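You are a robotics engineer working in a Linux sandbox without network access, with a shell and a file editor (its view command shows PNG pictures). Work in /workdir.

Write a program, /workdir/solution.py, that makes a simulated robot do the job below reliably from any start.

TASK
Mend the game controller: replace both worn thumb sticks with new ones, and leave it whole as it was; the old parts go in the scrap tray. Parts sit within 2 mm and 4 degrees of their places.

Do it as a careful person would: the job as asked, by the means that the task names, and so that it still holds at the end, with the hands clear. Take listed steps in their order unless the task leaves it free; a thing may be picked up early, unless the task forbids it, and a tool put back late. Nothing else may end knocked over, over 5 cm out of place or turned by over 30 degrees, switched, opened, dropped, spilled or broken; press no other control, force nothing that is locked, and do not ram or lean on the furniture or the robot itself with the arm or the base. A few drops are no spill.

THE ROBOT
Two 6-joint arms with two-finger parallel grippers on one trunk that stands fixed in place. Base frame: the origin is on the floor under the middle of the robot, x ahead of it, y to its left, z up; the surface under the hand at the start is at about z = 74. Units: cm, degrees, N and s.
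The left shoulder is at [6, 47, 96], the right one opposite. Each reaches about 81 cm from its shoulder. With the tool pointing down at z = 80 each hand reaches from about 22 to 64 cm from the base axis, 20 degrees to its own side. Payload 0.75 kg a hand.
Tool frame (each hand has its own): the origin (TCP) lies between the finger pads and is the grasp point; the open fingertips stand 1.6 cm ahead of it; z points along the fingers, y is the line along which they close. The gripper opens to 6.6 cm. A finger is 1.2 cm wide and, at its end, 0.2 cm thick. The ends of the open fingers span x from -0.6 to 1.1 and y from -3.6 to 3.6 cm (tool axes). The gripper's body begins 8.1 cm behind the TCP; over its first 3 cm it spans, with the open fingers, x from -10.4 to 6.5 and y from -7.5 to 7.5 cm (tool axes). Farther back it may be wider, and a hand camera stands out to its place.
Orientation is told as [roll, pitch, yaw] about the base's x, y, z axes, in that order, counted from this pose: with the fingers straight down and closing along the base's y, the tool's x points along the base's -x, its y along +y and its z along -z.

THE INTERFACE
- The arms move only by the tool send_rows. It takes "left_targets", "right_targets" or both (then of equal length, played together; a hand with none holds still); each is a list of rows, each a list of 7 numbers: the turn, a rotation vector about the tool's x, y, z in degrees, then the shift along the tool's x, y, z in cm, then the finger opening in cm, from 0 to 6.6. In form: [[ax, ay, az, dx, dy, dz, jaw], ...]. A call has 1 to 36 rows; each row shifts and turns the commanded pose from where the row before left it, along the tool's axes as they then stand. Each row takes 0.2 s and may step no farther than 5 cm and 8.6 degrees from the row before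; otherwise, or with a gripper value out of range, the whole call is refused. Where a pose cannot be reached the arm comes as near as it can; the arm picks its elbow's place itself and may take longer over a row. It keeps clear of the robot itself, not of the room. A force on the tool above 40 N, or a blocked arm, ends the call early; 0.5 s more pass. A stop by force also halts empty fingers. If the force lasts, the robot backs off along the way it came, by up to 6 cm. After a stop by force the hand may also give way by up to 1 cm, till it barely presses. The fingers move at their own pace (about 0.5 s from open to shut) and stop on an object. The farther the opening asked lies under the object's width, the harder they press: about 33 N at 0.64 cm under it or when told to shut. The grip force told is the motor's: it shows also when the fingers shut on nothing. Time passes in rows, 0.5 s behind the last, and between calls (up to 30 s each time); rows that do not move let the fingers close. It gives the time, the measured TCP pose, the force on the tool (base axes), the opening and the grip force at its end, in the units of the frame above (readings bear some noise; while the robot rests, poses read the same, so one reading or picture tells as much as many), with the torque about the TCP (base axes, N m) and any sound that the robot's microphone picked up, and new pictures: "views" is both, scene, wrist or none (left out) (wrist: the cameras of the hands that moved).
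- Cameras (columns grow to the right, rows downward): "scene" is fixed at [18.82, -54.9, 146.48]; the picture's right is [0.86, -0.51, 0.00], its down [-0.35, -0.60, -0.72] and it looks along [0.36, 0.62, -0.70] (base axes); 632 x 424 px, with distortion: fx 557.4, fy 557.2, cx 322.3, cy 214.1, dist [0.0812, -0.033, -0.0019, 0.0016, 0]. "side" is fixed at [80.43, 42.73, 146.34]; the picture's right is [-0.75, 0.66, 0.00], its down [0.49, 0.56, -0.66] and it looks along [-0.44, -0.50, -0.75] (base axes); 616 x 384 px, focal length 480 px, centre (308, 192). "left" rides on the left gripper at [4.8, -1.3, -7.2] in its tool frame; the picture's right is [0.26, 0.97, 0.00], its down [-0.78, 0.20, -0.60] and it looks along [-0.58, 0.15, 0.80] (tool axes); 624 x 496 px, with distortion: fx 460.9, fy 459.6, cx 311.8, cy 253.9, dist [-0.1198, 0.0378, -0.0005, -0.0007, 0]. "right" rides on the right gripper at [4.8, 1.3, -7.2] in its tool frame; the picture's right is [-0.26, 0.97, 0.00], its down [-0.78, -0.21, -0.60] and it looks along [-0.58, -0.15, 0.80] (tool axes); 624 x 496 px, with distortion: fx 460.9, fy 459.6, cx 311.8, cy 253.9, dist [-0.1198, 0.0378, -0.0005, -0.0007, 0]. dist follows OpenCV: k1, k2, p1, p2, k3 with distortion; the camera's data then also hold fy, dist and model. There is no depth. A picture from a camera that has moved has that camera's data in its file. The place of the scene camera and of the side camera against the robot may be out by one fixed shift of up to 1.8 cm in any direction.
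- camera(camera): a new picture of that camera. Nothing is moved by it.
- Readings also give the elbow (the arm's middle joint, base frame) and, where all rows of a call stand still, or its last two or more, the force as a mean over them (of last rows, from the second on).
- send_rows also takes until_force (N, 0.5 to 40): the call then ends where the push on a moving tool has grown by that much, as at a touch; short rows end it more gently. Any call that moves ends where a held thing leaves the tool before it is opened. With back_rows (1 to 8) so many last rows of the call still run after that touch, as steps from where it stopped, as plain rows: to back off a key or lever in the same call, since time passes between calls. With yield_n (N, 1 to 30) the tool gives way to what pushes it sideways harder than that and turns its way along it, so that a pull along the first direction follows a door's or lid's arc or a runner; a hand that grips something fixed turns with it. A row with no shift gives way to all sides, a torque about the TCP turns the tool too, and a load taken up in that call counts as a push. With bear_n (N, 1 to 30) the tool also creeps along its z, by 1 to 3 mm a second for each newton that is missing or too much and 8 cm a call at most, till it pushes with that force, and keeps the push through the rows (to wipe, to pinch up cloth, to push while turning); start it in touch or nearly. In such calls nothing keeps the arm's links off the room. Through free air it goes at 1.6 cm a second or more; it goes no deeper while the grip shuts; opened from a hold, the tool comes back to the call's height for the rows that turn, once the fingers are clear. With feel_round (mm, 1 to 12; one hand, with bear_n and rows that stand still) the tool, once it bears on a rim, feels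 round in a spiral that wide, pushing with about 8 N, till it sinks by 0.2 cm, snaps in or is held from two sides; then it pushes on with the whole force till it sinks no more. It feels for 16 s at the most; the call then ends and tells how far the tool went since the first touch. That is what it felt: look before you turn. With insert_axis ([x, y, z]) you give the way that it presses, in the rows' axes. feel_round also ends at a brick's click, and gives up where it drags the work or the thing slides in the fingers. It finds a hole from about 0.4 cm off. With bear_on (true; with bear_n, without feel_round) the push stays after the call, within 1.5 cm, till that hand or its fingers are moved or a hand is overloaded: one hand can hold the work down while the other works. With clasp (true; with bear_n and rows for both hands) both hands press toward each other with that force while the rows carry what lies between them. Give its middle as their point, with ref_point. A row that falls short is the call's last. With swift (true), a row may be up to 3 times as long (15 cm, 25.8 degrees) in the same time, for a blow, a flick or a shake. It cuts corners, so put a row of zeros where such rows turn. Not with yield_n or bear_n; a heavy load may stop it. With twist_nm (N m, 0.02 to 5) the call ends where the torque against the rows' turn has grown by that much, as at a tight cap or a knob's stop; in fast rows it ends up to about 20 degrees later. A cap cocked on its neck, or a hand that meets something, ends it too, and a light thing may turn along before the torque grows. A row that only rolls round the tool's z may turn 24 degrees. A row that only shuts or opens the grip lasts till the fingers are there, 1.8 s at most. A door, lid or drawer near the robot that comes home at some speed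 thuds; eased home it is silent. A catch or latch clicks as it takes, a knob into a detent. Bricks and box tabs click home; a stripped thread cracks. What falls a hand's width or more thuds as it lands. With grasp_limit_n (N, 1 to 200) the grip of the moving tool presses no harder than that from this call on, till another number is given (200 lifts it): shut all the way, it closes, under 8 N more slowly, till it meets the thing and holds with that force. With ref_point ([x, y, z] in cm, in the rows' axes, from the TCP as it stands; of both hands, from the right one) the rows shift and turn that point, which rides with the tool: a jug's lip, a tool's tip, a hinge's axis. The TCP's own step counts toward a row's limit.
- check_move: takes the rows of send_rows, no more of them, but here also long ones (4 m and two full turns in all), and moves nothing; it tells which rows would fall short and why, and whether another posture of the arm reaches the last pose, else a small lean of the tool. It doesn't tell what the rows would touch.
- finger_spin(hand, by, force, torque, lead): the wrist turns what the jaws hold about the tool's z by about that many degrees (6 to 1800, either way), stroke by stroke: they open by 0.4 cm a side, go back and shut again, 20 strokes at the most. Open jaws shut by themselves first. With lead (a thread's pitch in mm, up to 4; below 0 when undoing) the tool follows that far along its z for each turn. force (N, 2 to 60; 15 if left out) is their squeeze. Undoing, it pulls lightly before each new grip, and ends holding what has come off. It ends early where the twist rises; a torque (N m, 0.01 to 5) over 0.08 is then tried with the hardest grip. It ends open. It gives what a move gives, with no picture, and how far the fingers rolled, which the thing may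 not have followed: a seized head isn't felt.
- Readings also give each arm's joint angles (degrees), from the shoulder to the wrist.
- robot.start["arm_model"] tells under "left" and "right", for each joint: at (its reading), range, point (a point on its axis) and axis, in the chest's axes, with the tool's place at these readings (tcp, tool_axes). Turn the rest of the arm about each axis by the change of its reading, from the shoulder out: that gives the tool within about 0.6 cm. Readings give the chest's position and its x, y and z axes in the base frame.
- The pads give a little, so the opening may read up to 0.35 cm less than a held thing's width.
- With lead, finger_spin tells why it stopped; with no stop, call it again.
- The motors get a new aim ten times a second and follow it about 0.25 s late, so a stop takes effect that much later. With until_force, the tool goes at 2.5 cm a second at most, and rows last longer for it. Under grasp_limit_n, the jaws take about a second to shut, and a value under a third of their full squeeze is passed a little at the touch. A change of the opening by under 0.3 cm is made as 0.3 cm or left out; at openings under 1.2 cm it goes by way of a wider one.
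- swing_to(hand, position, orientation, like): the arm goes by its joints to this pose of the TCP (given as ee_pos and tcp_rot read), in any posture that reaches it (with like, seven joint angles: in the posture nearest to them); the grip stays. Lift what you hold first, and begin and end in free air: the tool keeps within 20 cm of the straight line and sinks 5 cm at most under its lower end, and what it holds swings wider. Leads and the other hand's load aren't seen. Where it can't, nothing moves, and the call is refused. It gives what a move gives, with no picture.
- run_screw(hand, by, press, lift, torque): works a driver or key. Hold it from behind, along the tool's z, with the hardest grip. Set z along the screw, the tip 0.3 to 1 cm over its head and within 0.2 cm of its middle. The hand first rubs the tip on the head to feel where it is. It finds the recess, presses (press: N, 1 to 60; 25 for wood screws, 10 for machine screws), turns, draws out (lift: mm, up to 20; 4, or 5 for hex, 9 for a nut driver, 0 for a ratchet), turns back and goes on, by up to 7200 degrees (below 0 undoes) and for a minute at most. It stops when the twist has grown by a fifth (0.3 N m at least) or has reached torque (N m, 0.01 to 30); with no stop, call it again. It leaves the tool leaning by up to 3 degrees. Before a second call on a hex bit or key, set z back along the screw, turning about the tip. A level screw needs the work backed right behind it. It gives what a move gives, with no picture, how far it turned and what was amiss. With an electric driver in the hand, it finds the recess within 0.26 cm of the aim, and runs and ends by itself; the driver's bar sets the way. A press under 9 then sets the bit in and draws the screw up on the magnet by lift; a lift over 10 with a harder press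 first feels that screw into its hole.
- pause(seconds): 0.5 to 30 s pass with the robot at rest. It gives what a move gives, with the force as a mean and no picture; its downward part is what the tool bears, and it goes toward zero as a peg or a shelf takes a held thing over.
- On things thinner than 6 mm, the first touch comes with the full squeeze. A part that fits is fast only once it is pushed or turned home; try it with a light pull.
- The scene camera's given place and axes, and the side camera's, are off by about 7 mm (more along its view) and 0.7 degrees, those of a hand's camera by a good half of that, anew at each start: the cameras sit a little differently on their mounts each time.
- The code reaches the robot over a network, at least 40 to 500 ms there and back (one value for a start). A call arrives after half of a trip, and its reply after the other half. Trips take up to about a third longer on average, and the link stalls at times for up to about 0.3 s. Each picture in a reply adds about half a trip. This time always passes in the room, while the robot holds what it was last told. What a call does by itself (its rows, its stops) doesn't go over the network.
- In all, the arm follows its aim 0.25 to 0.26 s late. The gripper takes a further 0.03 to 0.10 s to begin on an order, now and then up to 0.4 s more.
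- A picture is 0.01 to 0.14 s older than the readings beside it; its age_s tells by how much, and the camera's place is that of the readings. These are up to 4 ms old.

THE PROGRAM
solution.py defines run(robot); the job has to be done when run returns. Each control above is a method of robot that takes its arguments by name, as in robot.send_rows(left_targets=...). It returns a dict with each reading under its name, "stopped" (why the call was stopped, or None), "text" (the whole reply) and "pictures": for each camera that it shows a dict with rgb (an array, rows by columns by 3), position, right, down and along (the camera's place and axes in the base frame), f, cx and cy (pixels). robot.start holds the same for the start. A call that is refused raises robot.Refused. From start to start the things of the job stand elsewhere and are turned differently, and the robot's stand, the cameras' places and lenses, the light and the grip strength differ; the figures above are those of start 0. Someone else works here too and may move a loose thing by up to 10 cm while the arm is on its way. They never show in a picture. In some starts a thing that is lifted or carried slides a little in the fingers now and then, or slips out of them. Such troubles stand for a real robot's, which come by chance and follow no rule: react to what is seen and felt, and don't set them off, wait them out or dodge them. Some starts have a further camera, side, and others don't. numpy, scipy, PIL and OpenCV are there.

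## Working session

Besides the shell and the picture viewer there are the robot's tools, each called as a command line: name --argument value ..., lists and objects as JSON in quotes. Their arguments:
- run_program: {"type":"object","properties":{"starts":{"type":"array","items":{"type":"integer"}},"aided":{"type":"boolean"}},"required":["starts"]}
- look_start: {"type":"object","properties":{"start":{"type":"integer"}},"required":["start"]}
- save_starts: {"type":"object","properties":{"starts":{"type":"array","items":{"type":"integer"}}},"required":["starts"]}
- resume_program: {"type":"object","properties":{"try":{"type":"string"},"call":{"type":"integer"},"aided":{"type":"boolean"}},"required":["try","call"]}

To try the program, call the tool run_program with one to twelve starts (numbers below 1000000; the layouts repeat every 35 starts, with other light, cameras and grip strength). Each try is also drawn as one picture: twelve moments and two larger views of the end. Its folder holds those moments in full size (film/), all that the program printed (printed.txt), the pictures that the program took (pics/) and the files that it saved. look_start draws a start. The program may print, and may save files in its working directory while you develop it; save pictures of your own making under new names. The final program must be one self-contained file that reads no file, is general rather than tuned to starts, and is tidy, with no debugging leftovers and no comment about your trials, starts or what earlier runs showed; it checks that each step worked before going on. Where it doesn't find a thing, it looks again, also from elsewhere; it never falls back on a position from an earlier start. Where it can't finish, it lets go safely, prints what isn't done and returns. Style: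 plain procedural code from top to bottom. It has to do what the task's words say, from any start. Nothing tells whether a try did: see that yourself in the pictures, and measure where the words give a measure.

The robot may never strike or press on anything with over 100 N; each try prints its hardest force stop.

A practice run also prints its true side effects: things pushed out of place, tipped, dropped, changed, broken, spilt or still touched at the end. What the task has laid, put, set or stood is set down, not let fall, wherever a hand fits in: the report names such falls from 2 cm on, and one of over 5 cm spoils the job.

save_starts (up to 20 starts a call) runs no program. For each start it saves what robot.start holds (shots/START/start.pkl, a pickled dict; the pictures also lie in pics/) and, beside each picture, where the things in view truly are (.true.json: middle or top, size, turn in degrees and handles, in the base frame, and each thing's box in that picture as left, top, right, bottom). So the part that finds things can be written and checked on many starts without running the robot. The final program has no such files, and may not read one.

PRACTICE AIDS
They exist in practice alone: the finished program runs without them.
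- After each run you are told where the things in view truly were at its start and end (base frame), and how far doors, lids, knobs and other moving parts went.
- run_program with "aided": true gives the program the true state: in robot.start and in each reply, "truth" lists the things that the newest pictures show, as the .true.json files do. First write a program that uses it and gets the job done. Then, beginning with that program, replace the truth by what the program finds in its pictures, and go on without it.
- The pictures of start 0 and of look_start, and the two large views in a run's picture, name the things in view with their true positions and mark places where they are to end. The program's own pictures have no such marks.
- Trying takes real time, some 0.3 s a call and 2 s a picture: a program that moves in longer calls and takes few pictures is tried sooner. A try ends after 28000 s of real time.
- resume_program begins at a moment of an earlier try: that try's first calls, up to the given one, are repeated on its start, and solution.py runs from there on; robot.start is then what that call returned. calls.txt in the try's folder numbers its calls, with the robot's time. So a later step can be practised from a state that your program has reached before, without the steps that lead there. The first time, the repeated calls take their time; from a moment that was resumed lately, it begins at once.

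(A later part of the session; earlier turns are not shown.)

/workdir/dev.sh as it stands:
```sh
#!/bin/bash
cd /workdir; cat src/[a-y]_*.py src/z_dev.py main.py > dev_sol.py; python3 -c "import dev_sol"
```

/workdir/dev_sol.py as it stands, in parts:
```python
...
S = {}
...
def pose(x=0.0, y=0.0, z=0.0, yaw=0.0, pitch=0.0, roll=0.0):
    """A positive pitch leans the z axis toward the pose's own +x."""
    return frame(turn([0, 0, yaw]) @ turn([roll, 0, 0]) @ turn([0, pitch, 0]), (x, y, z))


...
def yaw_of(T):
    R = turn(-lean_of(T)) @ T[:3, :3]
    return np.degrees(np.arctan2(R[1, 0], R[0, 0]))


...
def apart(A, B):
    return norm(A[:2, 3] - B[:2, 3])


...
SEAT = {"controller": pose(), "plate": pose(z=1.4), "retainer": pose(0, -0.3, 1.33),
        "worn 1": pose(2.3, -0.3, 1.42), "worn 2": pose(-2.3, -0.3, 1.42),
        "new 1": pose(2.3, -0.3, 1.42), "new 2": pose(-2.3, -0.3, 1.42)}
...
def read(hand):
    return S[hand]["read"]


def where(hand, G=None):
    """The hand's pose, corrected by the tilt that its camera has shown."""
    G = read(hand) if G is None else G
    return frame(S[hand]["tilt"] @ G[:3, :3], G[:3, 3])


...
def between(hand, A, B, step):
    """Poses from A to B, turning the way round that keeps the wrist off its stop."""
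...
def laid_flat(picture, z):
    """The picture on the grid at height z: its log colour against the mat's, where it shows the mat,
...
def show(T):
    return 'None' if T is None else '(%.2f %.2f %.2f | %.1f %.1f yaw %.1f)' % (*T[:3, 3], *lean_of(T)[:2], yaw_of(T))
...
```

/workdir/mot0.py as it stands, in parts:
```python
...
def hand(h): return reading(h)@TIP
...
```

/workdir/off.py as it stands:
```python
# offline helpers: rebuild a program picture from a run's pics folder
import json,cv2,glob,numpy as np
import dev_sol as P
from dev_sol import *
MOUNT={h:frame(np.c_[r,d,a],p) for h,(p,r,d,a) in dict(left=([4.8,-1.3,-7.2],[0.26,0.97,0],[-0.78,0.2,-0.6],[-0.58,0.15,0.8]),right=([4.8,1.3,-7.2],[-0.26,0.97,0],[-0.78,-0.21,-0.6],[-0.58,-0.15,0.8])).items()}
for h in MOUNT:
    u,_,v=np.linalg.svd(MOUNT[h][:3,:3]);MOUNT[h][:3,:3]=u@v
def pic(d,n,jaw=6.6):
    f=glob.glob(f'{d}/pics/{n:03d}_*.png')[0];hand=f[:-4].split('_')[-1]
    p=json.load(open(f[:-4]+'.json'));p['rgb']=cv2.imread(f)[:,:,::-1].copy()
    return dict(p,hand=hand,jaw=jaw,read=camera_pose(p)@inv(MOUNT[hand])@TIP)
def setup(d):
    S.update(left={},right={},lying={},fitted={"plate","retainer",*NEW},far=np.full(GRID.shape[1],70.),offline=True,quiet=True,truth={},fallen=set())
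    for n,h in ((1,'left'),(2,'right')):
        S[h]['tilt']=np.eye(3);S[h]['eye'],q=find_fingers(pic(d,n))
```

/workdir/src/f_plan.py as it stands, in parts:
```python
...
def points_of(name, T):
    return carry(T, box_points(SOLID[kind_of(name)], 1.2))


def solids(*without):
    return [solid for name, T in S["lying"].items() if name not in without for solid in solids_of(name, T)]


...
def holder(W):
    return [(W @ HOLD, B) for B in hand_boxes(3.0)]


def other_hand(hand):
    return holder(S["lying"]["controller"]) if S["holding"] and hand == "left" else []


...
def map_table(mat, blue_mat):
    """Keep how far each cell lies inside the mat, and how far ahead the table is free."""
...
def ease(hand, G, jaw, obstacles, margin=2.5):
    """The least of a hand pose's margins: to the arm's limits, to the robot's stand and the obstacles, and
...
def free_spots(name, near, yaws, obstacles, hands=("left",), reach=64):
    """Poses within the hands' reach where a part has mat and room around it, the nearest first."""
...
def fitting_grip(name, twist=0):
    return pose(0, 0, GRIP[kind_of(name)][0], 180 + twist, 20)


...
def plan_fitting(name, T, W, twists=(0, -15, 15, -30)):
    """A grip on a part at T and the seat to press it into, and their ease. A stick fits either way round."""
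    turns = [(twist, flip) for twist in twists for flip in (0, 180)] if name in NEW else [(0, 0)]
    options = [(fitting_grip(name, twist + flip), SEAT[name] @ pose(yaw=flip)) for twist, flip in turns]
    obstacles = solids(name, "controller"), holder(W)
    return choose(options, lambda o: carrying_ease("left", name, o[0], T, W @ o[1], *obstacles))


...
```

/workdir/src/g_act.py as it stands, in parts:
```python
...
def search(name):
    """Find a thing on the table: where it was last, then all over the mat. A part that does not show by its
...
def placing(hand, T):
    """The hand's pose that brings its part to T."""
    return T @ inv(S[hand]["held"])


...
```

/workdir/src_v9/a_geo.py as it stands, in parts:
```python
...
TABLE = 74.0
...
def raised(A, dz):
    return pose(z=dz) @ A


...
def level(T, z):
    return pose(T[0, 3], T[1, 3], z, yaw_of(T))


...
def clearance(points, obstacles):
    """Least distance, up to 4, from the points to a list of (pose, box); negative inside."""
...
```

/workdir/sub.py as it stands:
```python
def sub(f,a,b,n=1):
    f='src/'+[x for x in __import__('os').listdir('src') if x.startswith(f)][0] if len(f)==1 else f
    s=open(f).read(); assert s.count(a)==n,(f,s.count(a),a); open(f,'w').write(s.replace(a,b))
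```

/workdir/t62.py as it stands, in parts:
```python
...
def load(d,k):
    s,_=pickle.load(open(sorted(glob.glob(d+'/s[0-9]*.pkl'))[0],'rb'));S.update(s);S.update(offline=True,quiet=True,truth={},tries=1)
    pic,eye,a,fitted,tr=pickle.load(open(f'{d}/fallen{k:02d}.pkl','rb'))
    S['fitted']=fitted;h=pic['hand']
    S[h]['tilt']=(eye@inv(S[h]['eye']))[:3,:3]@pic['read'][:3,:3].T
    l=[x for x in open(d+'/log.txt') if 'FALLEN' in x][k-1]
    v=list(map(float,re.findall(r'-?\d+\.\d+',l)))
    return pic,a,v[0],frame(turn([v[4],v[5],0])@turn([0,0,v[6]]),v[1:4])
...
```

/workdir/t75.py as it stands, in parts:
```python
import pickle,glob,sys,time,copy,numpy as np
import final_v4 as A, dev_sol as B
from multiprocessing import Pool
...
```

```bash
cd /workdir; ./dev.sh; cat > t81.py <<'E'
from off import *
import time,pickle,dev_sol as P, final_v5 as V, copy
d='runs/074_start274'
s,out=pickle.load(open('/tmp/s274.pkl','rb'));S.update(s)
W=S['lying']['controller']=pose(40.66,0.67,74.5,-98.1);S['holding']=True
pics=[pic(d,int(f.split('/')[-1][:3])) for f in sorted(glob.glob(d+'/pics/0[0-3]*_[lr]*.png'))[2:]][2:12]
map_table(*np.any([laid_flat(q,0)[1:] for q in pics],axis=0))
T=S['lying']['plate']=pose(27.79,7.83,74.39,-131.9);g=fitting_grip('plate')
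print({k:show(v) for k,v in S['lying'].items()},S['fitted'],(S['mat']>3).sum())
V.S.update(S)
yaws = yaw_of(W) + np.array([0, 180, -30, 150, 90, -90])
free=list(free_spots('plate',T,yaws[:4],solids('plate')+holder(W)));print(len(free))
r=[(P.plan_fitting('plate',X,W,[0])[1],V.plan_fitting('plate',X,W,[0])[1],show(X)) for X in free]
r.sort(key=lambda a:-a[1])
for a in r[:15]: print(a)
print(sum(a[0]>=.3 for a in r),sum(a[1]>=.3 for a in r))
E
time python3 t81.py; grep -n "PARK\|SHIFT\|FIT\|WORK" runs/074_start274/printed.txt
```

```text
{'controller': '(40.66 0.67 74.50 | -0.0 0.0 yaw -98.1)', 'worn 1': '(54.30 6.60 74.00 | -0.0 0.0 yaw -85.0)', 'worn 2': '(51.10 2.00 74.00 | -0.0 0.0 yaw -62.0)', 'tray': '(48.80 -27.00 74.00 | -0.0 0.0 yaw -90.0)', 'plate': '(27.79 7.83 74.39 | -0.0 0.0 yaw -131.9)'} {'retainer', 'new 1', 'new 2'} 32344
60
(np.float64(-4.897145078021196), np.float64(1.0873678526185968), '(27.50 10.00 74.39 | -0.0 0.0 yaw -128.1)')
(np.float64(-4.478582560895659), np.float64(1.0873678526185968), '(27.50 11.50 74.39 | -0.0 0.0 yaw -128.1)')
(np.float64(-3.5030074050140163), np.float64(1.0873678526185968), '(29.00 11.50 74.39 | -0.0 0.0 yaw -128.1)')
(np.float64(-4.281588855296447), np.float64(1.0873678526185968), '(27.50 13.00 74.39 | -0.0 0.0 yaw -128.1)')
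(np.float64(-2.8157175445207647), np.float64(1.0873678526185968), '(29.00 13.00 74.39 | -0.0 0.0 yaw -128.1)')
(np.float64(-2.6055743515388867), np.float64(1.0873678526185968), '(27.50 14.50 74.39 | -0.0 0.0 yaw -128.1)')
(np.float64(-2.8083943920647227), np.float64(1.0873678526185968), '(29.00 14.50 74.39 | -0.0 0.0 yaw -128.1)')
(np.float64(-0.5251387400299059), np.float64(1.0873678526185968), '(30.50 14.50 74.39 | -0.0 0.0 yaw -128.1)')
(np.float64(-6.370858885822826), np.float64(0.4406583935765318), '(27.50 7.00 74.39 | -0.0 0.0 yaw -98.1)')
(np.float64(-5.998564644497114), np.float64(0.32196759289563737), '(27.50 8.50 74.39 | -0.0 0.0 yaw -98.1)')
(np.float64(-3.1357834900073103), np.float64(0.249611830125398), '(29.00 13.00 74.39 | -0.0 0.0 yaw -98.1)')
(np.float64(-4.700939391472416), np.float64(0.21750761508659444), '(27.50 10.00 74.39 | -0.0 0.0 yaw -98.1)')
(np.float64(-3.358754584339411), np.float64(0.1889430696801302), '(29.00 14.50 74.39 | -0.0 0.0 yaw -98.1)')
(np.float64(-4.2823768743468795), np.float64(0.12750109011835642), '(27.50 11.50 74.39 | -0.0 0.0 yaw -98.1)')
(np.float64(-4.467829146820853), np.float64(0.05214493002558385), '(27.50 13.00 74.39 | -0.0 0.0 yaw -98.1)')
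0 10
real	0m3.301s
user	0m3.201s
sys	0m0.162s
```

```bash
cd /workdir; sed -n 1,117p src/c_parts.py | grep -n -A14 "^SOLID\|^HOLD\|^SEAT\|^BODY\|def hand_boxes"; grep -n -A14 "def between" src/*.py; grep -n -A25 "^def move" src/d_mot.py;  grep -n -A10 "^def clearance" src/*.py; grep -n "PARK\|SHIFT\|FIT\|WORK" runs/074_start274/*.txt | head -30
```

```text
7:SEAT = {"controller": pose(), "plate": pose(z=1.4), "retainer": pose(0, -0.3, 1.33),
8-        "worn 1": pose(2.3, -0.3, 1.42), "worn 2": pose(-2.3, -0.3, 1.42),
9-        "new 1": pose(2.3, -0.3, 1.42), "new 2": pose(-2.3, -0.3, 1.42)}
10-WORN, NEW = ("worn 1", "worn 2"), ("new 1", "new 2")
11-STICKS = WORN + NEW
12-DIAMOND = ((0.8, 0), (-0.8, 0), (0, 0.8), (0, -0.8))
13-
14-
15-def plate_edges(z):
16-    cross = np.r_[outline(-5.295, 0.2, z + 0.1, 2, 0.69, 0.1, BRIGHTER), outline(-5.295, 0.2, z + 0.1, 0.69, 2, 0.1, BRIGHTER)]
17-    return np.concatenate([
18-        outline(0, 0, z, 14, 5.42, 1.625, (0, 0, -1)),
19-        cross[abs(cross[:, :2] - (-5.295, 0.2)).max(1) > 0.45],
20-        *(circle(x, -0.295, z, 1.135, BRIGHTER) for x in (-2.3, 2.3)),
21-        *(circle(5.28 + x, 0.19 + y, z + 0.12, 0.39, BRIGHTER) for x, y in DIAMOND),
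--
99:SOLID = {"plate": [box(-7, 7, -2.7, 2.7, 0, 1.1)], "retainer": [box(-4.2, 4.2, -1.9, 1.9, 0, 0.8)], "new": STICK, "worn": STICK,
100-         "controller": [box(-7, 7, -2.7, 3.1, 0, 1.8), box(-7.4, -3.6, -7.9, -2.7, 0, 2.2), box(3.6, 7.4, -7.9, -2.7, 0, 2.2)],
101-         "tray": [box(-6.5, 6.5, -6.5, 6.5, -1, 0), box(-6.5, -6.1, -6.5, 6.5, 0, 2.8), box(6.1, 6.5, -6.5, 6.5, 0, 2.8),
102-                  box(-6.5, 6.5, -6.5, -6.1, 0, 2.8), box(-6.5, 6.5, 6.1, 6.5, 0, 2.8)]}
103-
104-# The fingertips' height on a part, the opening to come with, and the opening once it is gripped.
105-# The bridge is the web between the two openings of the plate or the retainer.
106-GRIP = {"controller": (0.6, 6.6, 5.37), "plate": (0.5, 6.6, 5.32), "retainer": (0.35, 5.0, 3.61),
107-        "new": (0.95, 4.4, 1.69), "worn": (0.95, 4.4, 1.69), "plate bridge": (0.65, 4.2, 2.28), "retainer bridge": (0.4, 4.2, 2.45)}
108:HOLD = pose(5.7, -5, 1.0, 105, -40, 10)
109-
110-# How far a part rises from its seat before it meets the sticks' caps, and its room round them.
111-GATE = {"plate": (0.97, 0.11), "retainer": (1.33, 0.06)}
112-
113-# How a part stands out from the mat: colour weights, the height of that colour, its least and
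114-# greatest extent, and the turns that its outline leaves open.
115-PATCH = {"controller": ((0, 0, 1), 2.5, (4.5, 12), (7, 16), (0, 180)), "plate": ((0, 0, 1), 1.1, (4.5, 12), (7, 16), (0, 180)),
116-         "retainer": ((0.5, 0, -0.5), 0.8, (3, 7), (5, 10), (0,)), "tray": ((0.5, -0.5, 0), 2, (11, 11), (16, 16), (0,)),
117-         "new": ((0, -0.7, 0.7), 1, (1.6, 1.6), (3.8, 5), (0, 90)), "worn": ((-0.6, 0, 0), 0.5, (1.8, 2), (3.8, 5), (0, 90))}
src/d_mot.py:43:def between(hand, A, B, step):
src/d_mot.py-44-    """Poses from A to B, turning the way round that keeps the wrist off its stop."""
src/d_mot.py-45-    first, last = (turn([0, 0, -yaw_of(T)]) @ lean_of(T) for T in (A, B))
src/d_mot.py-46-    paths = []
src/d_mot.py-47-    for extra in (0, -360, 360):
src/d_mot.py-48-        yaw = wrap(yaw_of(B) - yaw_of(A)) + extra
src/d_mot.py-49-        n = int(max(norm(B[:3, 3] - A[:3, 3]) / step, (abs(yaw) + norm(last - first)) / 6)) + 1
src/d_mot.py-50-        paths.append([frame(turn([0, 0, yaw_of(A) + t * yaw]) @ turn(first + t * (last - first)),
src/d_mot.py-51-                            A[:3, 3] + t * (B[:3, 3] - A[:3, 3])) for t in np.arange(1, n + 1) / n])
src/d_mot.py-52-        spins = [posture(hand, G)[1][5] for G in [A, *paths[-1]]]
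src/d_mot.py-53-        if abs(np.diff(spins)).max() < 270:
src/d_mot.py-54-            return paths[-1]
src/d_mot.py-55-    return paths[0]
src/d_mot.py-56-
src/d_mot.py-57-
87:def move(hand, *path, step=2.5, touching=False, flowing=False):
88-    """Take the hand along a path of poses, halting at each unless it is flowing. Gives what was heard."""
89-    arm = S[hand]
90-    G = read(hand)
91-    angles, side, aims = posture(hand, G)[1], arm["side"], []
92-    for target in path:
93-        for G in between(hand, G, frame(arm["tilt"].T @ target[:3, :3], target[:3, 3]), step):
94-            before = angles
95-            _, angles, twists = posture(hand, G)
96-            side = np.clip(side + wrap(angles - before) / 0.08, -1, 1)
97-            aims.append(moved(G, twists @ (arm["sag"] + arm["play"] * side)))
98-        if not flowing or target is path[-1]:
99-            aims.append(aims[-1])
100-    heard = send(hand, aims)
101-    arm["side"], arm["miss"] = side, np.zeros(6)
102-    if not touching and "stopped" not in heard:
103-        lead = arm["sag"] + arm["play"] * side
104-        if arm.pop("lost", False) or norm(G[:3, 3] - read(hand)[:3, 3]) > 0.9:
105-            arm["aim"] = moved(read(hand), twists @ lead)
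106-        error = wrap(posture(hand, arm["aim"])[1] - posture(hand, read(hand))[1]) - lead
107-        error = np.clip(error, -1, 1) * (abs(side) == 1)
108-        arm["sag"] = np.clip(arm["sag"] + 0.4 * error, -2.5, 2.5)
109-        arm["play"] = np.clip(arm["play"] + 0.15 * error * side, 0.3 * PLAY, 1.8 * PLAY)
110-    report(hand, path[-1], heard)  #DEV
111-    return heard
112-
src/a_geo.py:162:def clearance(points, obstacles):
src/a_geo.py-163-    """Least distance, up to 4, from the points to a list of (pose, box); negative inside."""
src/a_geo.py-164-    least, points = 4.0, points.T.copy()
src/a_geo.py-165-    for T, B in obstacles:
src/a_geo.py-166-        local = T[:3, :3].T @ (points - T[:3, 3:])
src/a_geo.py-167-        d = np.maximum(B[0, :, None] - local, local - B[1, :, None])
src/a_geo.py-168-        if d.max(0).min() < least:
src/a_geo.py-169-            least = min(least, np.min(norm(np.maximum(d, 0), axis=0) + np.minimum(d.max(0), 0)))
src/a_geo.py-170-    return least
```

```bash
cd /workdir; grep -n -A4 "^def level\|^def raised\|^def above" src/a_geo.py; python3 - <<'E'
from sub import sub
sub('f','''def carrying_ease(hand, name, grip, A, B, around, holding, allowance=0):''','''def way_past(hand, name, held, A, B, holding, step):
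    """The hand's way from A to B, bowed to the left as far as its part needs to pass the holding hand,
    and the room that the part has there."""
    straight, best = between(hand, A, B, step), (None, -99)
    for bow in (0, 2, 4, 6):
        way = [pose(0, bow * np.sin(np.pi * n / len(straight))) @ G for n, G in enumerate(straight, 1)]
        room = clearance(np.concatenate([points_of(name, level(G @ held, TABLE + 4.5)) for G in way]), holding)
        if room > best[1] + 0.2:
            best = way, room
        if room > 1.6:
            break
    return best


def carrying_ease(hand, name, grip, A, B, around, holding, allowance=0):''')
sub('f','''    way = between(hand, start, raised(B @ grip, 5), 3)
    least = min(least, 27 - len(way), *(ease(hand, G, jaw, obstacles) for G in [start, *way[::-2]]))
    if least < -2:
        return least
    room = clearance(np.concatenate([points_of(name, raised(G @ inv(grip), -1.5)) for G in way]), holding) - 0.7
    return min(least + allowance, end, room, 4 * room)''','''    way, room = way_past(hand, name, inv(grip), start, raised(B @ grip, 5), holding, 3)
    least = min(least, 27 - len(way), 4 * (room - 0.7), *(ease(hand, G, jaw, obstacles) for G in [start, *way[::-2]]))
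    return least if least < -2 else min(least + allowance, end)''')
sub('g','''    way, needed = [where(hand), *between(hand, where(hand), placing(hand, target), 1.5)], []
''','''    way, _ = way_past(hand, name, held, where(hand), placing(hand, target), other_hand(hand), 1.5)
    way, needed = [where(hand), *way], []
''')
E
./dev.sh; cat >> t81.py <<'E'
for X in (T,pose(27.5,7,74.39,-98.1),pose(27.5,10,74.39,-128.1),pose(43,18,74.39,-98)):
    g=fitting_grip('plate');A,B=raised(X@g,5),raised(W@SEAT['plate']@g,5)
    way,room=P.way_past('left','plate',inv(g),A,B,holder(W),1.5);st=between('left',A,B,1.5)
    print(show(X),room,max(a[1,3]-b[1,3] for a,b in zip(way,st)),P.plan_fitting('plate',X,W)[1])
    print([[round(float(clearance(points_of('plate',level(G@inv(g),TABLE+z)),holder(W))),1) for G in way] for z in (2,4.5,6)])
E
time python3 t81.py
```

```text
57:def raised(A, dz):
58-    return pose(z=dz) @ A
59-
60-
61:def above(G, dz):
62-    """A hand's pose raised by dz, but drawn back along the hand if it leans toward its camera, which then keeps the place in view."""
63-    return G @ frame(p=dz * np.minimum(G[2, :3], (0, 1, 1)))
64-
65-
--
93:def level(T, z):
94-    return pose(T[0, 3], T[1, 3], z, yaw_of(T))
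95-
96-
97-def apart(A, B):
{'controller': '(40.66 0.67 74.50 | -0.0 0.0 yaw -98.1)', 'worn 1': '(54.30 6.60 74.00 | -0.0 0.0 yaw -85.0)', 'worn 2': '(51.10 2.00 74.00 | -0.0 0.0 yaw -62.0)', 'tray': '(48.80 -27.00 74.00 | -0.0 0.0 yaw -90.0)', 'plate': '(27.79 7.83 74.39 | -0.0 0.0 yaw -131.9)'} {'new 1', 'retainer', 'new 2'} 32344
60
(np.float64(-0.32221012781997205), np.float64(1.0873678526185968), '(27.50 10.00 74.39 | -0.0 0.0 yaw -128.1)')
(np.float64(0.6017267534373882), np.float64(1.0873678526185968), '(27.50 11.50 74.39 | -0.0 0.0 yaw -128.1)')
(np.float64(0.943336401996469), np.float64(1.0873678526185968), '(29.00 11.50 74.39 | -0.0 0.0 yaw -128.1)')
(np.float64(-0.11579082585961142), np.float64(1.0873678526185968), '(27.50 13.00 74.39 | -0.0 0.0 yaw -128.1)')
(np.float64(1.0873678526185968), np.float64(1.0873678526185968), '(29.00 13.00 74.39 | -0.0 0.0 yaw -128.1)')
(np.float64(0.4175565251934579), np.float64(1.0873678526185968), '(27.50 14.50 74.39 | -0.0 0.0 yaw -128.1)')
(np.float64(0.992016158508374), np.float64(1.0873678526185968), '(29.00 14.50 74.39 | -0.0 0.0 yaw -128.1)')
(np.float64(1.0873678526185968), np.float64(1.0873678526185968), '(30.50 14.50 74.39 | -0.0 0.0 yaw -128.1)')
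(np.float64(-0.48864706304531325), np.float64(0.4406583935765318), '(27.50 7.00 74.39 | -0.0 0.0 yaw -98.1)')
(np.float64(-1.5765685654680808), np.float64(0.32196759289563737), '(27.50 8.50 74.39 | -0.0 0.0 yaw -98.1)')
(np.float64(0.249611830125398), np.float64(0.249611830125398), '(29.00 13.00 74.39 | -0.0 0.0 yaw -98.1)')
(np.float64(-0.1410037603341623), np.float64(0.21750761508659444), '(27.50 10.00 74.39 | -0.0 0.0 yaw -98.1)')
(np.float64(0.1889430696801302), np.float64(0.1889430696801302), '(29.00 14.50 74.39 | -0.0 0.0 yaw -98.1)')
(np.float64(0.12750109011835642), np.float64(0.12750109011835642), '(27.50 11.50 74.39 | -0.0 0.0 yaw -98.1)')
(np.float64(0.05214493002558385), np.float64(0.05214493002558385), '(27.50 13.00 74.39 | -0.0 0.0 yaw -98.1)')
6 10
(27.79 7.83 74.39 | -0.0 0.0 yaw -131.9) 0.7689783457627616 6.0 -1.3745432972687097
[[3.2, 3.7, 4.0, 4.0, 4.0, 4.0, 3.0, 1.5, 0.3, 1.4], [2.2, 2.8, 3.6, 4.0, 4.0, 3.6, 2.6, 1.1, 0.8, 2.2], [1.7, 2.8, 3.4, 3.7, 3.8, 3.3, 2.3, 0.6, 1.2, 2.7]]
(27.50 7.00 74.39 | -0.0 0.0 yaw -98.1) 0.5778382342386716 6.000000000000001 -0.48864706304531325
[[2.2, 3.3, 4.0, 4.0, 4.0, 3.9, 2.7, 1.1, 0.7, 1.4], [1.4, 2.6, 3.4, 3.8, 3.8, 3.3, 2.1, 0.6, 1.2, 2.2], [1.2, 2.2, 3.1, 3.6, 3.5, 2.8, 1.8, 0.6, 1.5, 2.7]]
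(27.50 10.00 74.39 | -0.0 0.0 yaw -128.1) 0.9335316388957875 5.938928651285596 -0.32221012781997205
[[4.0, 4.0, 4.0, 4.0, 4.0, 4.0, 4.0, 3.2, 1.4, 0.4, 1.4], [3.9, 4.0, 4.0, 4.0, 4.0, 4.0, 4.0, 2.8, 1.0, 0.9, 2.2], [2.9, 4.0, 4.0, 4.0, 4.0, 4.0, 3.7, 2.4, 0.6, 1.3, 2.7]]
(43.00 18.00 74.39 | -0.0 0.0 yaw -98.0) 2.195377669542793 0.0 1.0873678526185968
[[4.0, 4.0, 4.0, 4.0, 4.0, 4.0, 4.0, 3.5, 2.5, 2.2, 2.1, 1.4], [4.0, 4.0, 4.0, 4.0, 4.0, 4.0, 4.0, 3.8, 3.1, 2.8, 2.7, 2.2], [4.0, 4.0, 4.0, 4.0, 4.0, 4.0, 4.0, 4.0, 3.4, 3.2, 3.1, 2.7]]
real	0m4.522s
user	0m4.448s
sys	0m0.165s
```

```bash
cd /workdir; python3 - <<'E'
import re
s=open('src/f_plan.py').read()
a=s.index('def way_past');b=s.index('def carrying_ease')
s=s[:a]+'''def way_past(hand, name, held, A, B, holding, step):
    """The hand's way from A to B, and the room between its part and the holding hand. If the straight way
    is too tight, the part comes to the controller, or leaves it, by the side that is not held."""
    nearer, best = min((A, B), key=lambda G: apart(G, S["lying"]["controller"])), (None, -99)
    for route in ([A, B], *([A, pose(0, aside) @ nearer, B] for aside in (3, 6))):
        way = [G for ends in zip(route, route[1:]) for G in between(hand, *ends, step)]
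        room = clearance(np.concatenate([points_of(name, level(G @ held, TABLE + 4.5)) for G in way]), holding)
        if room > best[1] + 0.2:
            best = way, room
        if room > 1.6:
            break
    return best


'''+s[b:]
open('src/f_plan.py','w').write(s)
E
./dev.sh; time python3 t81.py | tail -26; sed -i 's/import final_v4 as A/import final_v5 as A/' t75.py; nproc; (time python3 t75.py > t75.out 2>&1) 2> t75.time &
sleep 1; cd /workdir; python3 t80.py
```

```text
{'controller': '(40.66 0.67 74.50 | -0.0 0.0 yaw -98.1)', 'worn 1': '(54.30 6.60 74.00 | -0.0 0.0 yaw -85.0)', 'worn 2': '(51.10 2.00 74.00 | -0.0 0.0 yaw -62.0)', 'tray': '(48.80 -27.00 74.00 | -0.0 0.0 yaw -90.0)', 'plate': '(27.79 7.83 74.39 | -0.0 0.0 yaw -131.9)'} {'new 2', 'new 1', 'retainer'} 32344
60
(np.float64(1.0873678526185968), np.float64(1.0873678526185968), '(27.50 10.00 74.39 | -0.0 0.0 yaw -128.1)')
(np.float64(1.0873678526185968), np.float64(1.0873678526185968), '(27.50 11.50 74.39 | -0.0 0.0 yaw -128.1)')
(np.float64(1.0873678526185968), np.float64(1.0873678526185968), '(29.00 11.50 74.39 | -0.0 0.0 yaw -128.1)')
(np.float64(1.0873678526185968), np.float64(1.0873678526185968), '(27.50 13.00 74.39 | -0.0 0.0 yaw -128.1)')
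(np.float64(1.0873678526185968), np.float64(1.0873678526185968), '(29.00 13.00 74.39 | -0.0 0.0 yaw -128.1)')
(np.float64(1.0873678526185968), np.float64(1.0873678526185968), '(27.50 14.50 74.39 | -0.0 0.0 yaw -128.1)')
(np.float64(1.0873678526185968), np.float64(1.0873678526185968), '(29.00 14.50 74.39 | -0.0 0.0 yaw -128.1)')
(np.float64(1.0873678526185968), np.float64(1.0873678526185968), '(30.50 14.50 74.39 | -0.0 0.0 yaw -128.1)')
(np.float64(-1.0930560351924616), np.float64(0.4406583935765318), '(27.50 7.00 74.39 | -0.0 0.0 yaw -98.1)')
(np.float64(0.32196759289563737), np.float64(0.32196759289563737), '(27.50 8.50 74.39 | -0.0 0.0 yaw -98.1)')
(np.float64(0.249611830125398), np.float64(0.249611830125398), '(29.00 13.00 74.39 | -0.0 0.0 yaw -98.1)')
(np.float64(0.21750761508659444), np.float64(0.21750761508659444), '(27.50 10.00 74.39 | -0.0 0.0 yaw -98.1)')
(np.float64(0.1889430696801302), np.float64(0.1889430696801302), '(29.00 14.50 74.39 | -0.0 0.0 yaw -98.1)')
(np.float64(0.12750109011835642), np.float64(0.12750109011835642), '(27.50 11.50 74.39 | -0.0 0.0 yaw -98.1)')
(np.float64(0.05214493002558385), np.float64(0.05214493002558385), '(27.50 13.00 74.39 | -0.0 0.0 yaw -98.1)')
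9 10
(27.79 7.83 74.39 | -0.0 0.0 yaw -131.9) 0.7013545325242252 5.284 -0.6522258548532798
[[2.6, 1.6, 1.5, 1.6, 1.9, 2.2, 2.6, 2.7, 3.1, 2.3, 1.8, 1.9, 1.8, 1.4], [1.0, 0.7, 1.1, 1.1, 1.4, 1.9, 2.2, 2.3, 3.2, 2.6, 2.4, 2.4, 2.6, 2.2], [0.9, 0.5, 0.7, 0.9, 1.2, 1.6, 1.8, 2.1, 3.4, 3.0, 2.8, 2.8, 2.9, 2.7]]
(27.50 7.00 74.39 | -0.0 0.0 yaw -98.1) 0.31444429590201217 5.367 -1.0930560351924616
[[1.1, 1.2, 1.4, 1.5, 1.7, 2.0, 2.2, 2.5, 3.1, 2.3, 1.8, 1.9, 1.8, 1.4], [0.3, 0.4, 0.5, 1.0, 1.2, 1.4, 1.7, 2.2, 3.2, 2.6, 2.4, 2.4, 2.6, 2.2], [0.0, 0.1, 0.4, 0.5, 0.9, 1.1, 1.3, 2.2, 3.4, 3.0, 2.8, 2.8, 2.9, 2.7]]
(27.50 10.00 74.39 | -0.0 0.0 yaw -128.1) 2.159633188428359 5.151818181818182 1.0873678526185968
[[3.6, 3.1, 2.8, 2.8, 2.8, 2.8, 3.0, 3.0, 2.9, 3.1, 2.3, 1.8, 1.9, 1.8, 1.4], [2.7, 2.2, 2.3, 2.2, 2.3, 2.5, 2.6, 2.6, 2.5, 3.2, 2.6, 2.4, 2.4, 2.6, 2.2], [2.1, 2.1, 1.8, 2.0, 1.9, 2.1, 2.2, 2.2, 2.4, 3.4, 3.0, 2.8, 2.8, 2.9, 2.7]]
(43.00 18.00 74.39 | -0.0 0.0 yaw -98.0) 2.195377669542793 0.0 1.0873678526185968
[[4.0, 4.0, 4.0, 4.0, 4.0, 4.0, 4.0, 3.5, 2.5, 2.2, 2.1, 1.4], [4.0, 4.0, 4.0, 4.0, 4.0, 4.0, 4.0, 3.8, 3.1, 2.8, 2.7, 2.2], [4.0, 4.0, 4.0, 4.0, 4.0, 4.0, 4.0, 4.0, 3.4, 3.2, 3.1, 2.7]]
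2
plate vs holder on the way [1.1, 0.3, -0.6, -0.4, -0.6, -0.8, -0.5, -0.3, 1.3, 2.3]
fit ease -0.6522258548532798
0.08710503578186035 -0.6522258548532798
(37.35 4.41 76.02 | -1.7 -18.6 yaw -94.8) (42.53 -1.60 74.50 | -0.0 0.0 yaw -103.9) 1.9621522426605225
0.30103861644694785 0.4903119944000677 ('left', '(0.00 0.00 0.50 | -0.0 0.0 yaw 0.0)', '(30.50 7.00 74.50 | -0.0 0.0 yaw -94.8)') 1.227644920349121
(37.62 4.20 76.03 | -2.0 -19.2 yaw -94.7) (42.53 -1.69 74.50 | -0.0 0.0 yaw -103.8) 1.5813112258911133
0.3352171614763959 0.4955994320456484 ('left', '(0.00 0.00 0.50 | -0.0 0.0 yaw 0.0)', '(30.50 7.00 74.50 | -0.0 0.0 yaw -94.7)') 1.241194486618042
real	0m4.192s
user	0m4.141s
sys	0m0.136s
```

```bash
cd /workdir; pkill -f t75.py; python3 - <<'E'
from sub import sub
sub('f','''    is too tight, the part comes to the controller, or leaves it, by the side that is not held."""
    nearer, best = min((A, B), key=lambda G: apart(G, S["lying"]["controller"])), (None, -99)
    for route in ([A, B], *([A, pose(0, aside) @ nearer, B] for aside in (3, 6))):
''','''    is too tight, it keeps farther to the left."""
    best = None, -99
    for route in ([A, B], *([A, pose(0, aside) @ A, pose(0, aside) @ B, B] for aside in (3, 5))):
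''')
E
./dev.sh; python3 t81.py | tail -24; sed -i 's/Pool(4)/Pool(2)/' t75.py; time python3 t75.py > t75.out 2>&1; cat t75.out | cut -c1-330
```

```text
(np.float64(1.0873678526185968), np.float64(1.0873678526185968), '(27.50 10.00 74.39 | -0.0 0.0 yaw -128.1)')
(np.float64(1.0873678526185968), np.float64(1.0873678526185968), '(27.50 11.50 74.39 | -0.0 0.0 yaw -128.1)')
(np.float64(1.0873678526185968), np.float64(1.0873678526185968), '(29.00 11.50 74.39 | -0.0 0.0 yaw -128.1)')
(np.float64(1.0873678526185968), np.float64(1.0873678526185968), '(27.50 13.00 74.39 | -0.0 0.0 yaw -128.1)')
(np.float64(1.0873678526185968), np.float64(1.0873678526185968), '(29.00 13.00 74.39 | -0.0 0.0 yaw -128.1)')
(np.float64(1.0873678526185968), np.float64(1.0873678526185968), '(27.50 14.50 74.39 | -0.0 0.0 yaw -128.1)')
(np.float64(1.0873678526185968), np.float64(1.0873678526185968), '(29.00 14.50 74.39 | -0.0 0.0 yaw -128.1)')
(np.float64(1.0873678526185968), np.float64(1.0873678526185968), '(30.50 14.50 74.39 | -0.0 0.0 yaw -128.1)')
(np.float64(0.4406583935765318), np.float64(0.4406583935765318), '(27.50 7.00 74.39 | -0.0 0.0 yaw -98.1)')
(np.float64(0.32196759289563737), np.float64(0.32196759289563737), '(27.50 8.50 74.39 | -0.0 0.0 yaw -98.1)')
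(np.float64(0.249611830125398), np.float64(0.249611830125398), '(29.00 13.00 74.39 | -0.0 0.0 yaw -98.1)')
(np.float64(0.21750761508659444), np.float64(0.21750761508659444), '(27.50 10.00 74.39 | -0.0 0.0 yaw -98.1)')
(np.float64(0.1889430696801302), np.float64(0.1889430696801302), '(29.00 14.50 74.39 | -0.0 0.0 yaw -98.1)')
(np.float64(0.12750109011835642), np.float64(0.12750109011835642), '(27.50 11.50 74.39 | -0.0 0.0 yaw -98.1)')
(np.float64(0.05214493002558385), np.float64(0.05214493002558385), '(27.50 13.00 74.39 | -0.0 0.0 yaw -98.1)')
10 10
(27.79 7.83 74.39 | -0.0 0.0 yaw -131.9) 2.048285885177646 7.864000000000001 1.0873678526185968
[[4.0, 4.0, 4.0, 4.0, 4.0, 4.0, 4.0, 4.0, 3.6, 3.3, 3.2, 2.8, 2.3, 2.4, 1.8, 1.8, 1.8, 1.4], [3.3, 3.8, 4.0, 4.0, 4.0, 4.0, 3.8, 3.5, 3.1, 2.9, 2.8, 2.4, 2.0, 2.7, 2.4, 2.4, 2.6, 2.2], [2.0, 2.8, 3.9, 4.0, 4.0, 4.0, 3.5, 3.0, 2.8, 2.6, 2.4, 2.1, 2.0, 3.0, 2.9, 2.8, 2.9, 2.7]]
(27.50 7.00 74.39 | -0.0 0.0 yaw -98.1) 1.2339756716582053 7.532000000000001 0.4406583935765318
[[2.1, 3.2, 4.0, 4.0, 4.0, 4.0, 4.0, 3.9, 3.4, 3.2, 2.8, 2.5, 2.1, 2.4, 1.8, 1.8, 1.8, 1.4], [1.2, 2.5, 3.7, 4.0, 4.0, 4.0, 3.6, 3.1, 2.9, 2.6, 2.2, 2.0, 2.0, 2.7, 2.4, 2.4, 2.6, 2.2], [1.2, 2.1, 3.1, 4.0, 3.8, 3.4, 3.2, 2.9, 2.5, 2.2, 2.0, 1.6, 2.1, 3.0, 2.9, 2.8, 2.9, 2.7]]
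(27.50 10.00 74.39 | -0.0 0.0 yaw -128.1) 2.195377669542792 8.392727272727274 1.0873678526185968
[[4.0, 4.0, 4.0, 4.0, 4.0, 4.0, 4.0, 4.0, 4.0, 4.0, 4.0, 3.6, 3.1, 2.4, 2.4, 1.8, 1.8, 1.8, 1.4], [4.0, 4.0, 4.0, 4.0, 4.0, 4.0, 4.0, 4.0, 4.0, 3.9, 3.6, 3.2, 2.7, 2.2, 2.7, 2.4, 2.4, 2.6, 2.2], [3.4, 4.0, 4.0, 4.0, 4.0, 4.0, 4.0, 4.0, 4.0, 3.6, 3.3, 2.8, 2.3, 2.2, 3.0, 2.9, 2.8, 2.9, 2.7]]
(43.00 18.00 74.39 | -0.0 0.0 yaw -98.0) 2.195377669542793 0.0 1.0873678526185968
[[4.0, 4.0, 4.0, 4.0, 4.0, 4.0, 4.0, 3.5, 2.5, 2.2, 2.1, 1.4], [4.0, 4.0, 4.0, 4.0, 4.0, 4.0, 4.0, 3.8, 3.1, 2.8, 2.7, 2.2], [4.0, 4.0, 4.0, 4.0, 4.0, 4.0, 4.0, 4.0, 3.4, 3.2, 3.1, 2.7]]
273 states 241.83322668075562 290.6846423149109 errors 0 empty 44
real	4m27.590s
user	8m35.086s
sys	0m0.762s
```

```bash
cd /workdir; grep -n "DEV" src/b_vis.py src/e_look.py | head; ls runs | tail -70 | tr '\n' ' '; f=$(ls -d runs/050* | head -1); grep -n -B6 -A3 "OFF" $f/printed.txt | sed -n 60,130p | cut -c1-170
```

```text
src/e_look.py:12:    S["truth"] = reply  #DEV
src/e_look.py:13:    if "heard" in reply["text"]: say("HEARD AT PICTURE", reply["text"])  #DEV
src/e_look.py:32:    say("FINGERS", good, count, inv(T)[:3, 3])  #DEV
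src/e_look.py:88:        edges, own = wireframe(inv(fits[0][0])[:3, 3]), ()  #DEV
src/e_look.py:94:    shown(picture, kind, edges, T, solids, own, fits, reach)  #DEV
src/e_look.py:153:        S["spots"] = spots  #DEV
src/e_look.py:162:    say("   FALLEN", kind, "%.2f" % score, show(T)); truth(kind[:3], "face", r=S["truth"]); keep(picture, kind, x, y, yaw, others)  #DEV
src/e_look.py:163:    S["last"] = score, T, 0  #DEV
055_start234 055_start235 056_start224 057_start201 058_start201 059_start236 059_start237 059_start238 059_start239 059_start240 059_start241 059_start242 059_start243 059_start244 059_start245 059_start246 059_start247 060_start140 060_start141 060_start143 061_start140 061_start141 061_start144 061_start146 062_start248 062_start249 062_start250 062_start251 062_start252 062_start253 062_start254 062_start255 062_start256 062_start257 062_start258 062_start259 063_start249 064_start249 065_start249 066_start249 067_start249 068_start249 069_start249 070_start259 071_start260 071_start261 071_start262 071_start263 071_start264 071_start265 071_start266 071_start267 071_start268 071_start269 071_start270 071_start271 072_start266 073_start266 074_start272 074_start273 074_start274 074_start275 074_start276 074_start277 074_start278 074_start279 074_start280 074_start281 074_start282 074_start283 
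```

```bash
cd /workdir; grep -n -A16 "^def shown" src/z_dev.py; ls -d runs/04[5-9]* runs/05[0-8]* | tr '\n' ' '; f=$(grep -l OFF runs/*/printed.txt | tail -1); echo $f; grep -B3 -A1 "OFF" $f | tail -60 | cut -c1-190
```

```text
22:def shown(pic, kind, E, T, solids, own, fits, reach):
23-    if (reach == 7 or not reach and norm(T[:3, 3]) > 25) and not S.get('verbose'): return
24-    N[0] += 1; W = eye_of(pic) @ T
25-    say('  see#%d' % N[0], pic['hand'][0], kind, *['%d/%d' % f[1:] for f in fits], show(W), 'hand in it', show(inv(W) @ where(pic['hand'], pic['read'])))
26-    if S.get('quiet'): return
27-    im = pic['rgb'][:, :, ::-1].copy(); E = E[showing(pic, T, E, [*solids, *((T, B) for B in own)])]
28-    if len(E):
29-        q, n, ok = nearest_edges(pic, T, E, 3); uv = project(pic, carry(T, E[:, :3])); ok &= norm(q - uv, axis=1) < 1.2
30-        for (u, v), g in zip(uv, ok): cv2.circle(im, (int(u * 8), int(v * 8)), 8, (0, 255, 0) if g else (0, 0, 255), -1, cv2.LINE_AA, 3)
31-    cv2.imwrite('see%03d_%s.jpg' % (N[0], kind), im)
32-def truth(*names, r=None):
33-    for t in (r or S.get('truth', {})).get('truth', []):
34-        if any(n in t['name'] for n in names): say('   TRUTH', t['name'], t.get('centre'), t['yaw'], t.get('tilt'), t.get('foot_top_z'))
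35-def true_poses(name, r=None):
36-    return [pose(*t['centre'][:2], t['foot_top_z'][0], t['yaw']) for t in (r or S['robot'].start)['truth'] if name in t['name'] and 'centre' in t]
37-def save(name, **k):
38-    say('SAVED', name, 't', S['reply']['time_s'])
runs/045_start129 runs/046_start129 runs/047_start129 runs/048_start130 runs/048_start131 runs/048_start132 runs/048_start133 runs/048_start134 runs/048_start135 runs/049_start131 runs/049_start136 runs/049_start137 runs/049_start138 runs/049_start139 runs/049_start164 runs/050_start131 runs/051_start200 runs/051_start201 runs/051_start202 runs/051_start203 runs/051_start204 runs/051_start205 runs/051_start206 runs/051_start207 runs/051_start208 runs/051_start209 runs/051_start210 runs/051_start211 runs/052_start211 runs/053_start211 runs/054_start212 runs/054_start213 runs/054_start214 runs/054_start215 runs/054_start216 runs/054_start217 runs/054_start218 runs/054_start219 runs/054_start220 runs/054_start221 runs/054_start222 runs/054_start223 runs/055_start224 runs/055_start225 runs/055_start226 runs/055_start227 runs/055_start228 runs/055_start229 runs/055_start230 runs/055_start231 runs/055_start232 runs/055_start233 runs/055_start234 runs/055_start235 runs/056_start224 runs/057_start201 runs/058_start201 
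```

```bash
cd /workdir; python3 - <<'E'
import glob,re,numpy as np
R=[]
for f in sorted(glob.glob('runs/04[89]*/printed.txt')+glob.glob('runs/05[01]*/printed.txt')):
    L=open(f).read().split('\n');cur=None
    for i,l in enumerate(L):
        m=re.search(r'FIT (\w+)',l)
        if m: cur=m.group(1);seq=[];R.append((f[5:17],cur,seq))
        if 'DOWN' in l or 'HOME' in l: cur=None
        if cur in('plate','retainer') and 'see#' in l and (' l '+cur) in l:
            m=re.search(cur+r' (.*?)\(.*hand in it \((.*?)\| (\S+) (\S+) yaw (\S+)\)',l)
            seq.append((m.group(1).strip(),*map(float,m.group(3,4,5))))
for f,n,seq in R:
    if n!='new' and len(seq)>3:
        a=np.array([s[1:] for s in seq[2:]]);d=(a-a[0]+180)%360-180
        print(f,n,[s[0] for s in seq[2:]],np.linalg.norm(d,axis=1).round(1))
E
grep -n -A32 "^def look(" src/e_look.py
```

```text
168:def look(picture, kind, guess, reach=0.4, twist=0, **options):
169-    """Find a part near the guess, searching wider if need be. Gives None if it is not there."""
170-    T = locate(picture, kind, guess, reach, twist, **options)
171-    for dz in (0, 0.7, -0.7):
172-        if T is None:
173-            T = locate(picture, kind, raised(guess, dz), reach + 1.4, twist + 8, **options)
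174-    return T
175-
176-
177-def laid_flat(picture, z):
178-    """The picture on the grid at height z: its log colour against the mat's, where it shows the mat,
179-    and where the blue mat beside it. The mat is the warmest wide patch that this camera has seen."""
180-    uv = project(picture, carry(inv(eye_of(picture)), GRID + (0, 0, z)))
181-    colour, visible = sample(log_image(picture), uv), inside(picture, uv)
182-    red, blue = colour[..., 0] - colour[..., 1], colour[..., 2] - colour[..., 1]
183-    plain, arm = visible & (abs(red + blue) < 0.15) & (colour[..., 1] > 4.5), S[picture["hand"]]
184-    counts, warmths = np.histogram((red - blue)[plain], np.arange(0, 0.62, 0.02))
185-    peaks = (counts > 600) & (counts >= np.roll(counts, 1)) & (counts >= np.roll(counts, -1))
186-    arm["warmth"] = np.max(warmths[:-1][peaks] + 0.01, initial=arm.get("warmth", 0.12))
187-    brown = plain & (abs(red - blue - arm["warmth"]) < 0.08)
188-    if brown.sum() < 200:
189-        return 0 * colour, brown, brown
190-    colour = (colour - np.median(colour[brown], axis=0)) * visible[..., None]
191-    lit = colour[..., 1] > -0.55
192-    return colour, brown & lit & (np.ptp(colour, axis=2) < 0.07), lit & (colour[..., 2] - colour[..., 0] > 0.7)
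193-
194-
195-def sightings(picture, kind):
196-    """All parts of a kind that the picture shows lying on the table."""
197-    weights, z, least, most, turns = PATCH[kind]
198-    colour, mat, blue_mat = laid_flat(picture, z)
199-    ground, tried, found = mat | blue_mat, [], []
200-    for threshold in np.arange(0.1, 0.6, 0.06):
```

```bash
cd /workdir; ls runs/051_start200 | head; grep -l "FIT " runs/*/*.txt runs/*/*/*.txt 2>/dev/null | tail -5; grep -h -A22 "FIT retainer" runs/051_start200/*.txt | cut -c1-200
```

```text
calls.txt
film
film.png
log.txt
pics
printed.txt
s1.pkl
s10.pkl
s11.pkl
s12.pkl
runs/051_start210/log.txt
runs/051_start211/log.txt
runs/057_start201/log.txt
runs/058_start201/log.txt
runs/073_start266/log.txt
FIT retainer (0.00 0.00 0.35 | -0.0 -20.0 yaw 180.0) 1.3065987969248047
  t=520.7 l (54.78 26.42 78.79 | -20.5 1.3 yaw 87.5) F [-0.1, -0.5, 2.4] jaw 5.04 lag [-0.6   0.78 -0.59]
      miss [ 0.34 -0.08 -0.02] sag [ 0.14 -0.82  0.88  0.81 -0.25 -1.4 ]
  see#145 l retainer 190/190 (54.71 26.57 73.58 | 0.6 0.9 yaw -92.4) hand in it (0.10 -0.00 5.20 | 0.4 -21.0 yaw 179.7)
  t=523.7 l (54.95 26.17 76.22 | -19.6 1.5 yaw 87.3) F [2.1, -1.0, 3.1] jaw 5.04 lag [-0.7   1.13 -0.66]
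      miss [ 0.23 -0.4   0.09] sag [ 0.14 -0.82  0.88  0.81 -0.25 -1.4 ]
  t=526.2 l (54.82 26.44 76.13 | -19.5 1.7 yaw 87.4) F [0.9, -0.7, 2.5] jaw 5.04 lag [-0.69  1.05 -0.62]
      miss [ 0.11 -0.13 -0.  ] sag [ 0.14 -0.82  0.88  0.81 -0.25 -1.4 ]
  see#146 l retainer 178/181 (54.72 26.48 73.60 | 0.7 1.1 yaw -92.6) hand in it (0.01 0.06 2.54 | 0.3 -20.2 yaw 179.8)
  t=529.1 l (54.72 26.49 73.93 | -19.2 2.2 yaw 87.3) F [-8.5, 2.5, 2.1] jaw 5.04 lag [-0.2   0.85 -0.25]
      miss [-0.01  0.01 -0.02] sag [ 0.14 -0.82  0.88  0.81 -0.25 -1.4 ]
  t=530.6 l (54.81 26.48 73.90 | -19.3 2.1 yaw 87.3) F [-7.4, 1.7, 1.6] jaw 3.6 lag [-0.29  0.87 -0.22]
   GRASPED retainer 3.6 (-0.00 0.09 0.30 | -0.1 -20.0 yaw 179.8)
  see#147 l retainer 150/166 (54.81 26.44 73.63 | 0.8 1.3 yaw -92.6) hand in it (-0.04 -0.00 0.27 | 0.1 -20.1 yaw 179.7)
   CARRY retainer [1.5 2.3 3.3 3.3 4.2 4.8 4.8 4.8 4.8 4.8 4.8 4.8]
  t=532.4 l (54.78 26.40 75.09 | -19.4 2.5 yaw 87.5) F [-1.8, 0.0, -3.8] jaw 3.6 lag [0.23 0.65 1.21]
      miss [-0.03 -0.08 -0.29] sag [ 0.15 -1.04  0.88  0.88 -0.36 -1.33]
  t=535.5 l (50.51 11.53 78.80 | -20.0 0.6 yaw 87.2) F [-8.9, 5.5, 0.7] jaw 3.6 lag [-0.15  0.18 -0.33]
      miss [0.15 0.09 0.21] sag [ 0.1  -0.98  0.95  0.79 -0.36 -1.34]
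  see#148 l retainer 151/166 (50.52 11.49 78.55 | -0.3 -0.8 yaw -92.5) hand in it (-0.04 -0.00 0.25 | -0.5 -19.7 yaw 179.8)
  see#149 l board 25/48 25/47 25/47 (50.62 11.83 73.36 | -0.8 -1.1 yaw -91.7) hand in it (0.37 -0.00 5.44 | -1.0 -19.3 yaw 179.1)
  see#150 l board 25/48 25/47 25/47 (50.62 11.83 73.36 | -0.8 -1.1 yaw -91.7) hand in it (0.37 -0.00 5.44 | -1.0 -19.3 yaw 179.1)
  see#151 l board 18/20 (50.44 9.68 74.41 | 0.0 -0.0 yaw -92.4) hand in it (-1.86 -0.01 4.39 | 0.2 -20.0 yaw 179.6)
```

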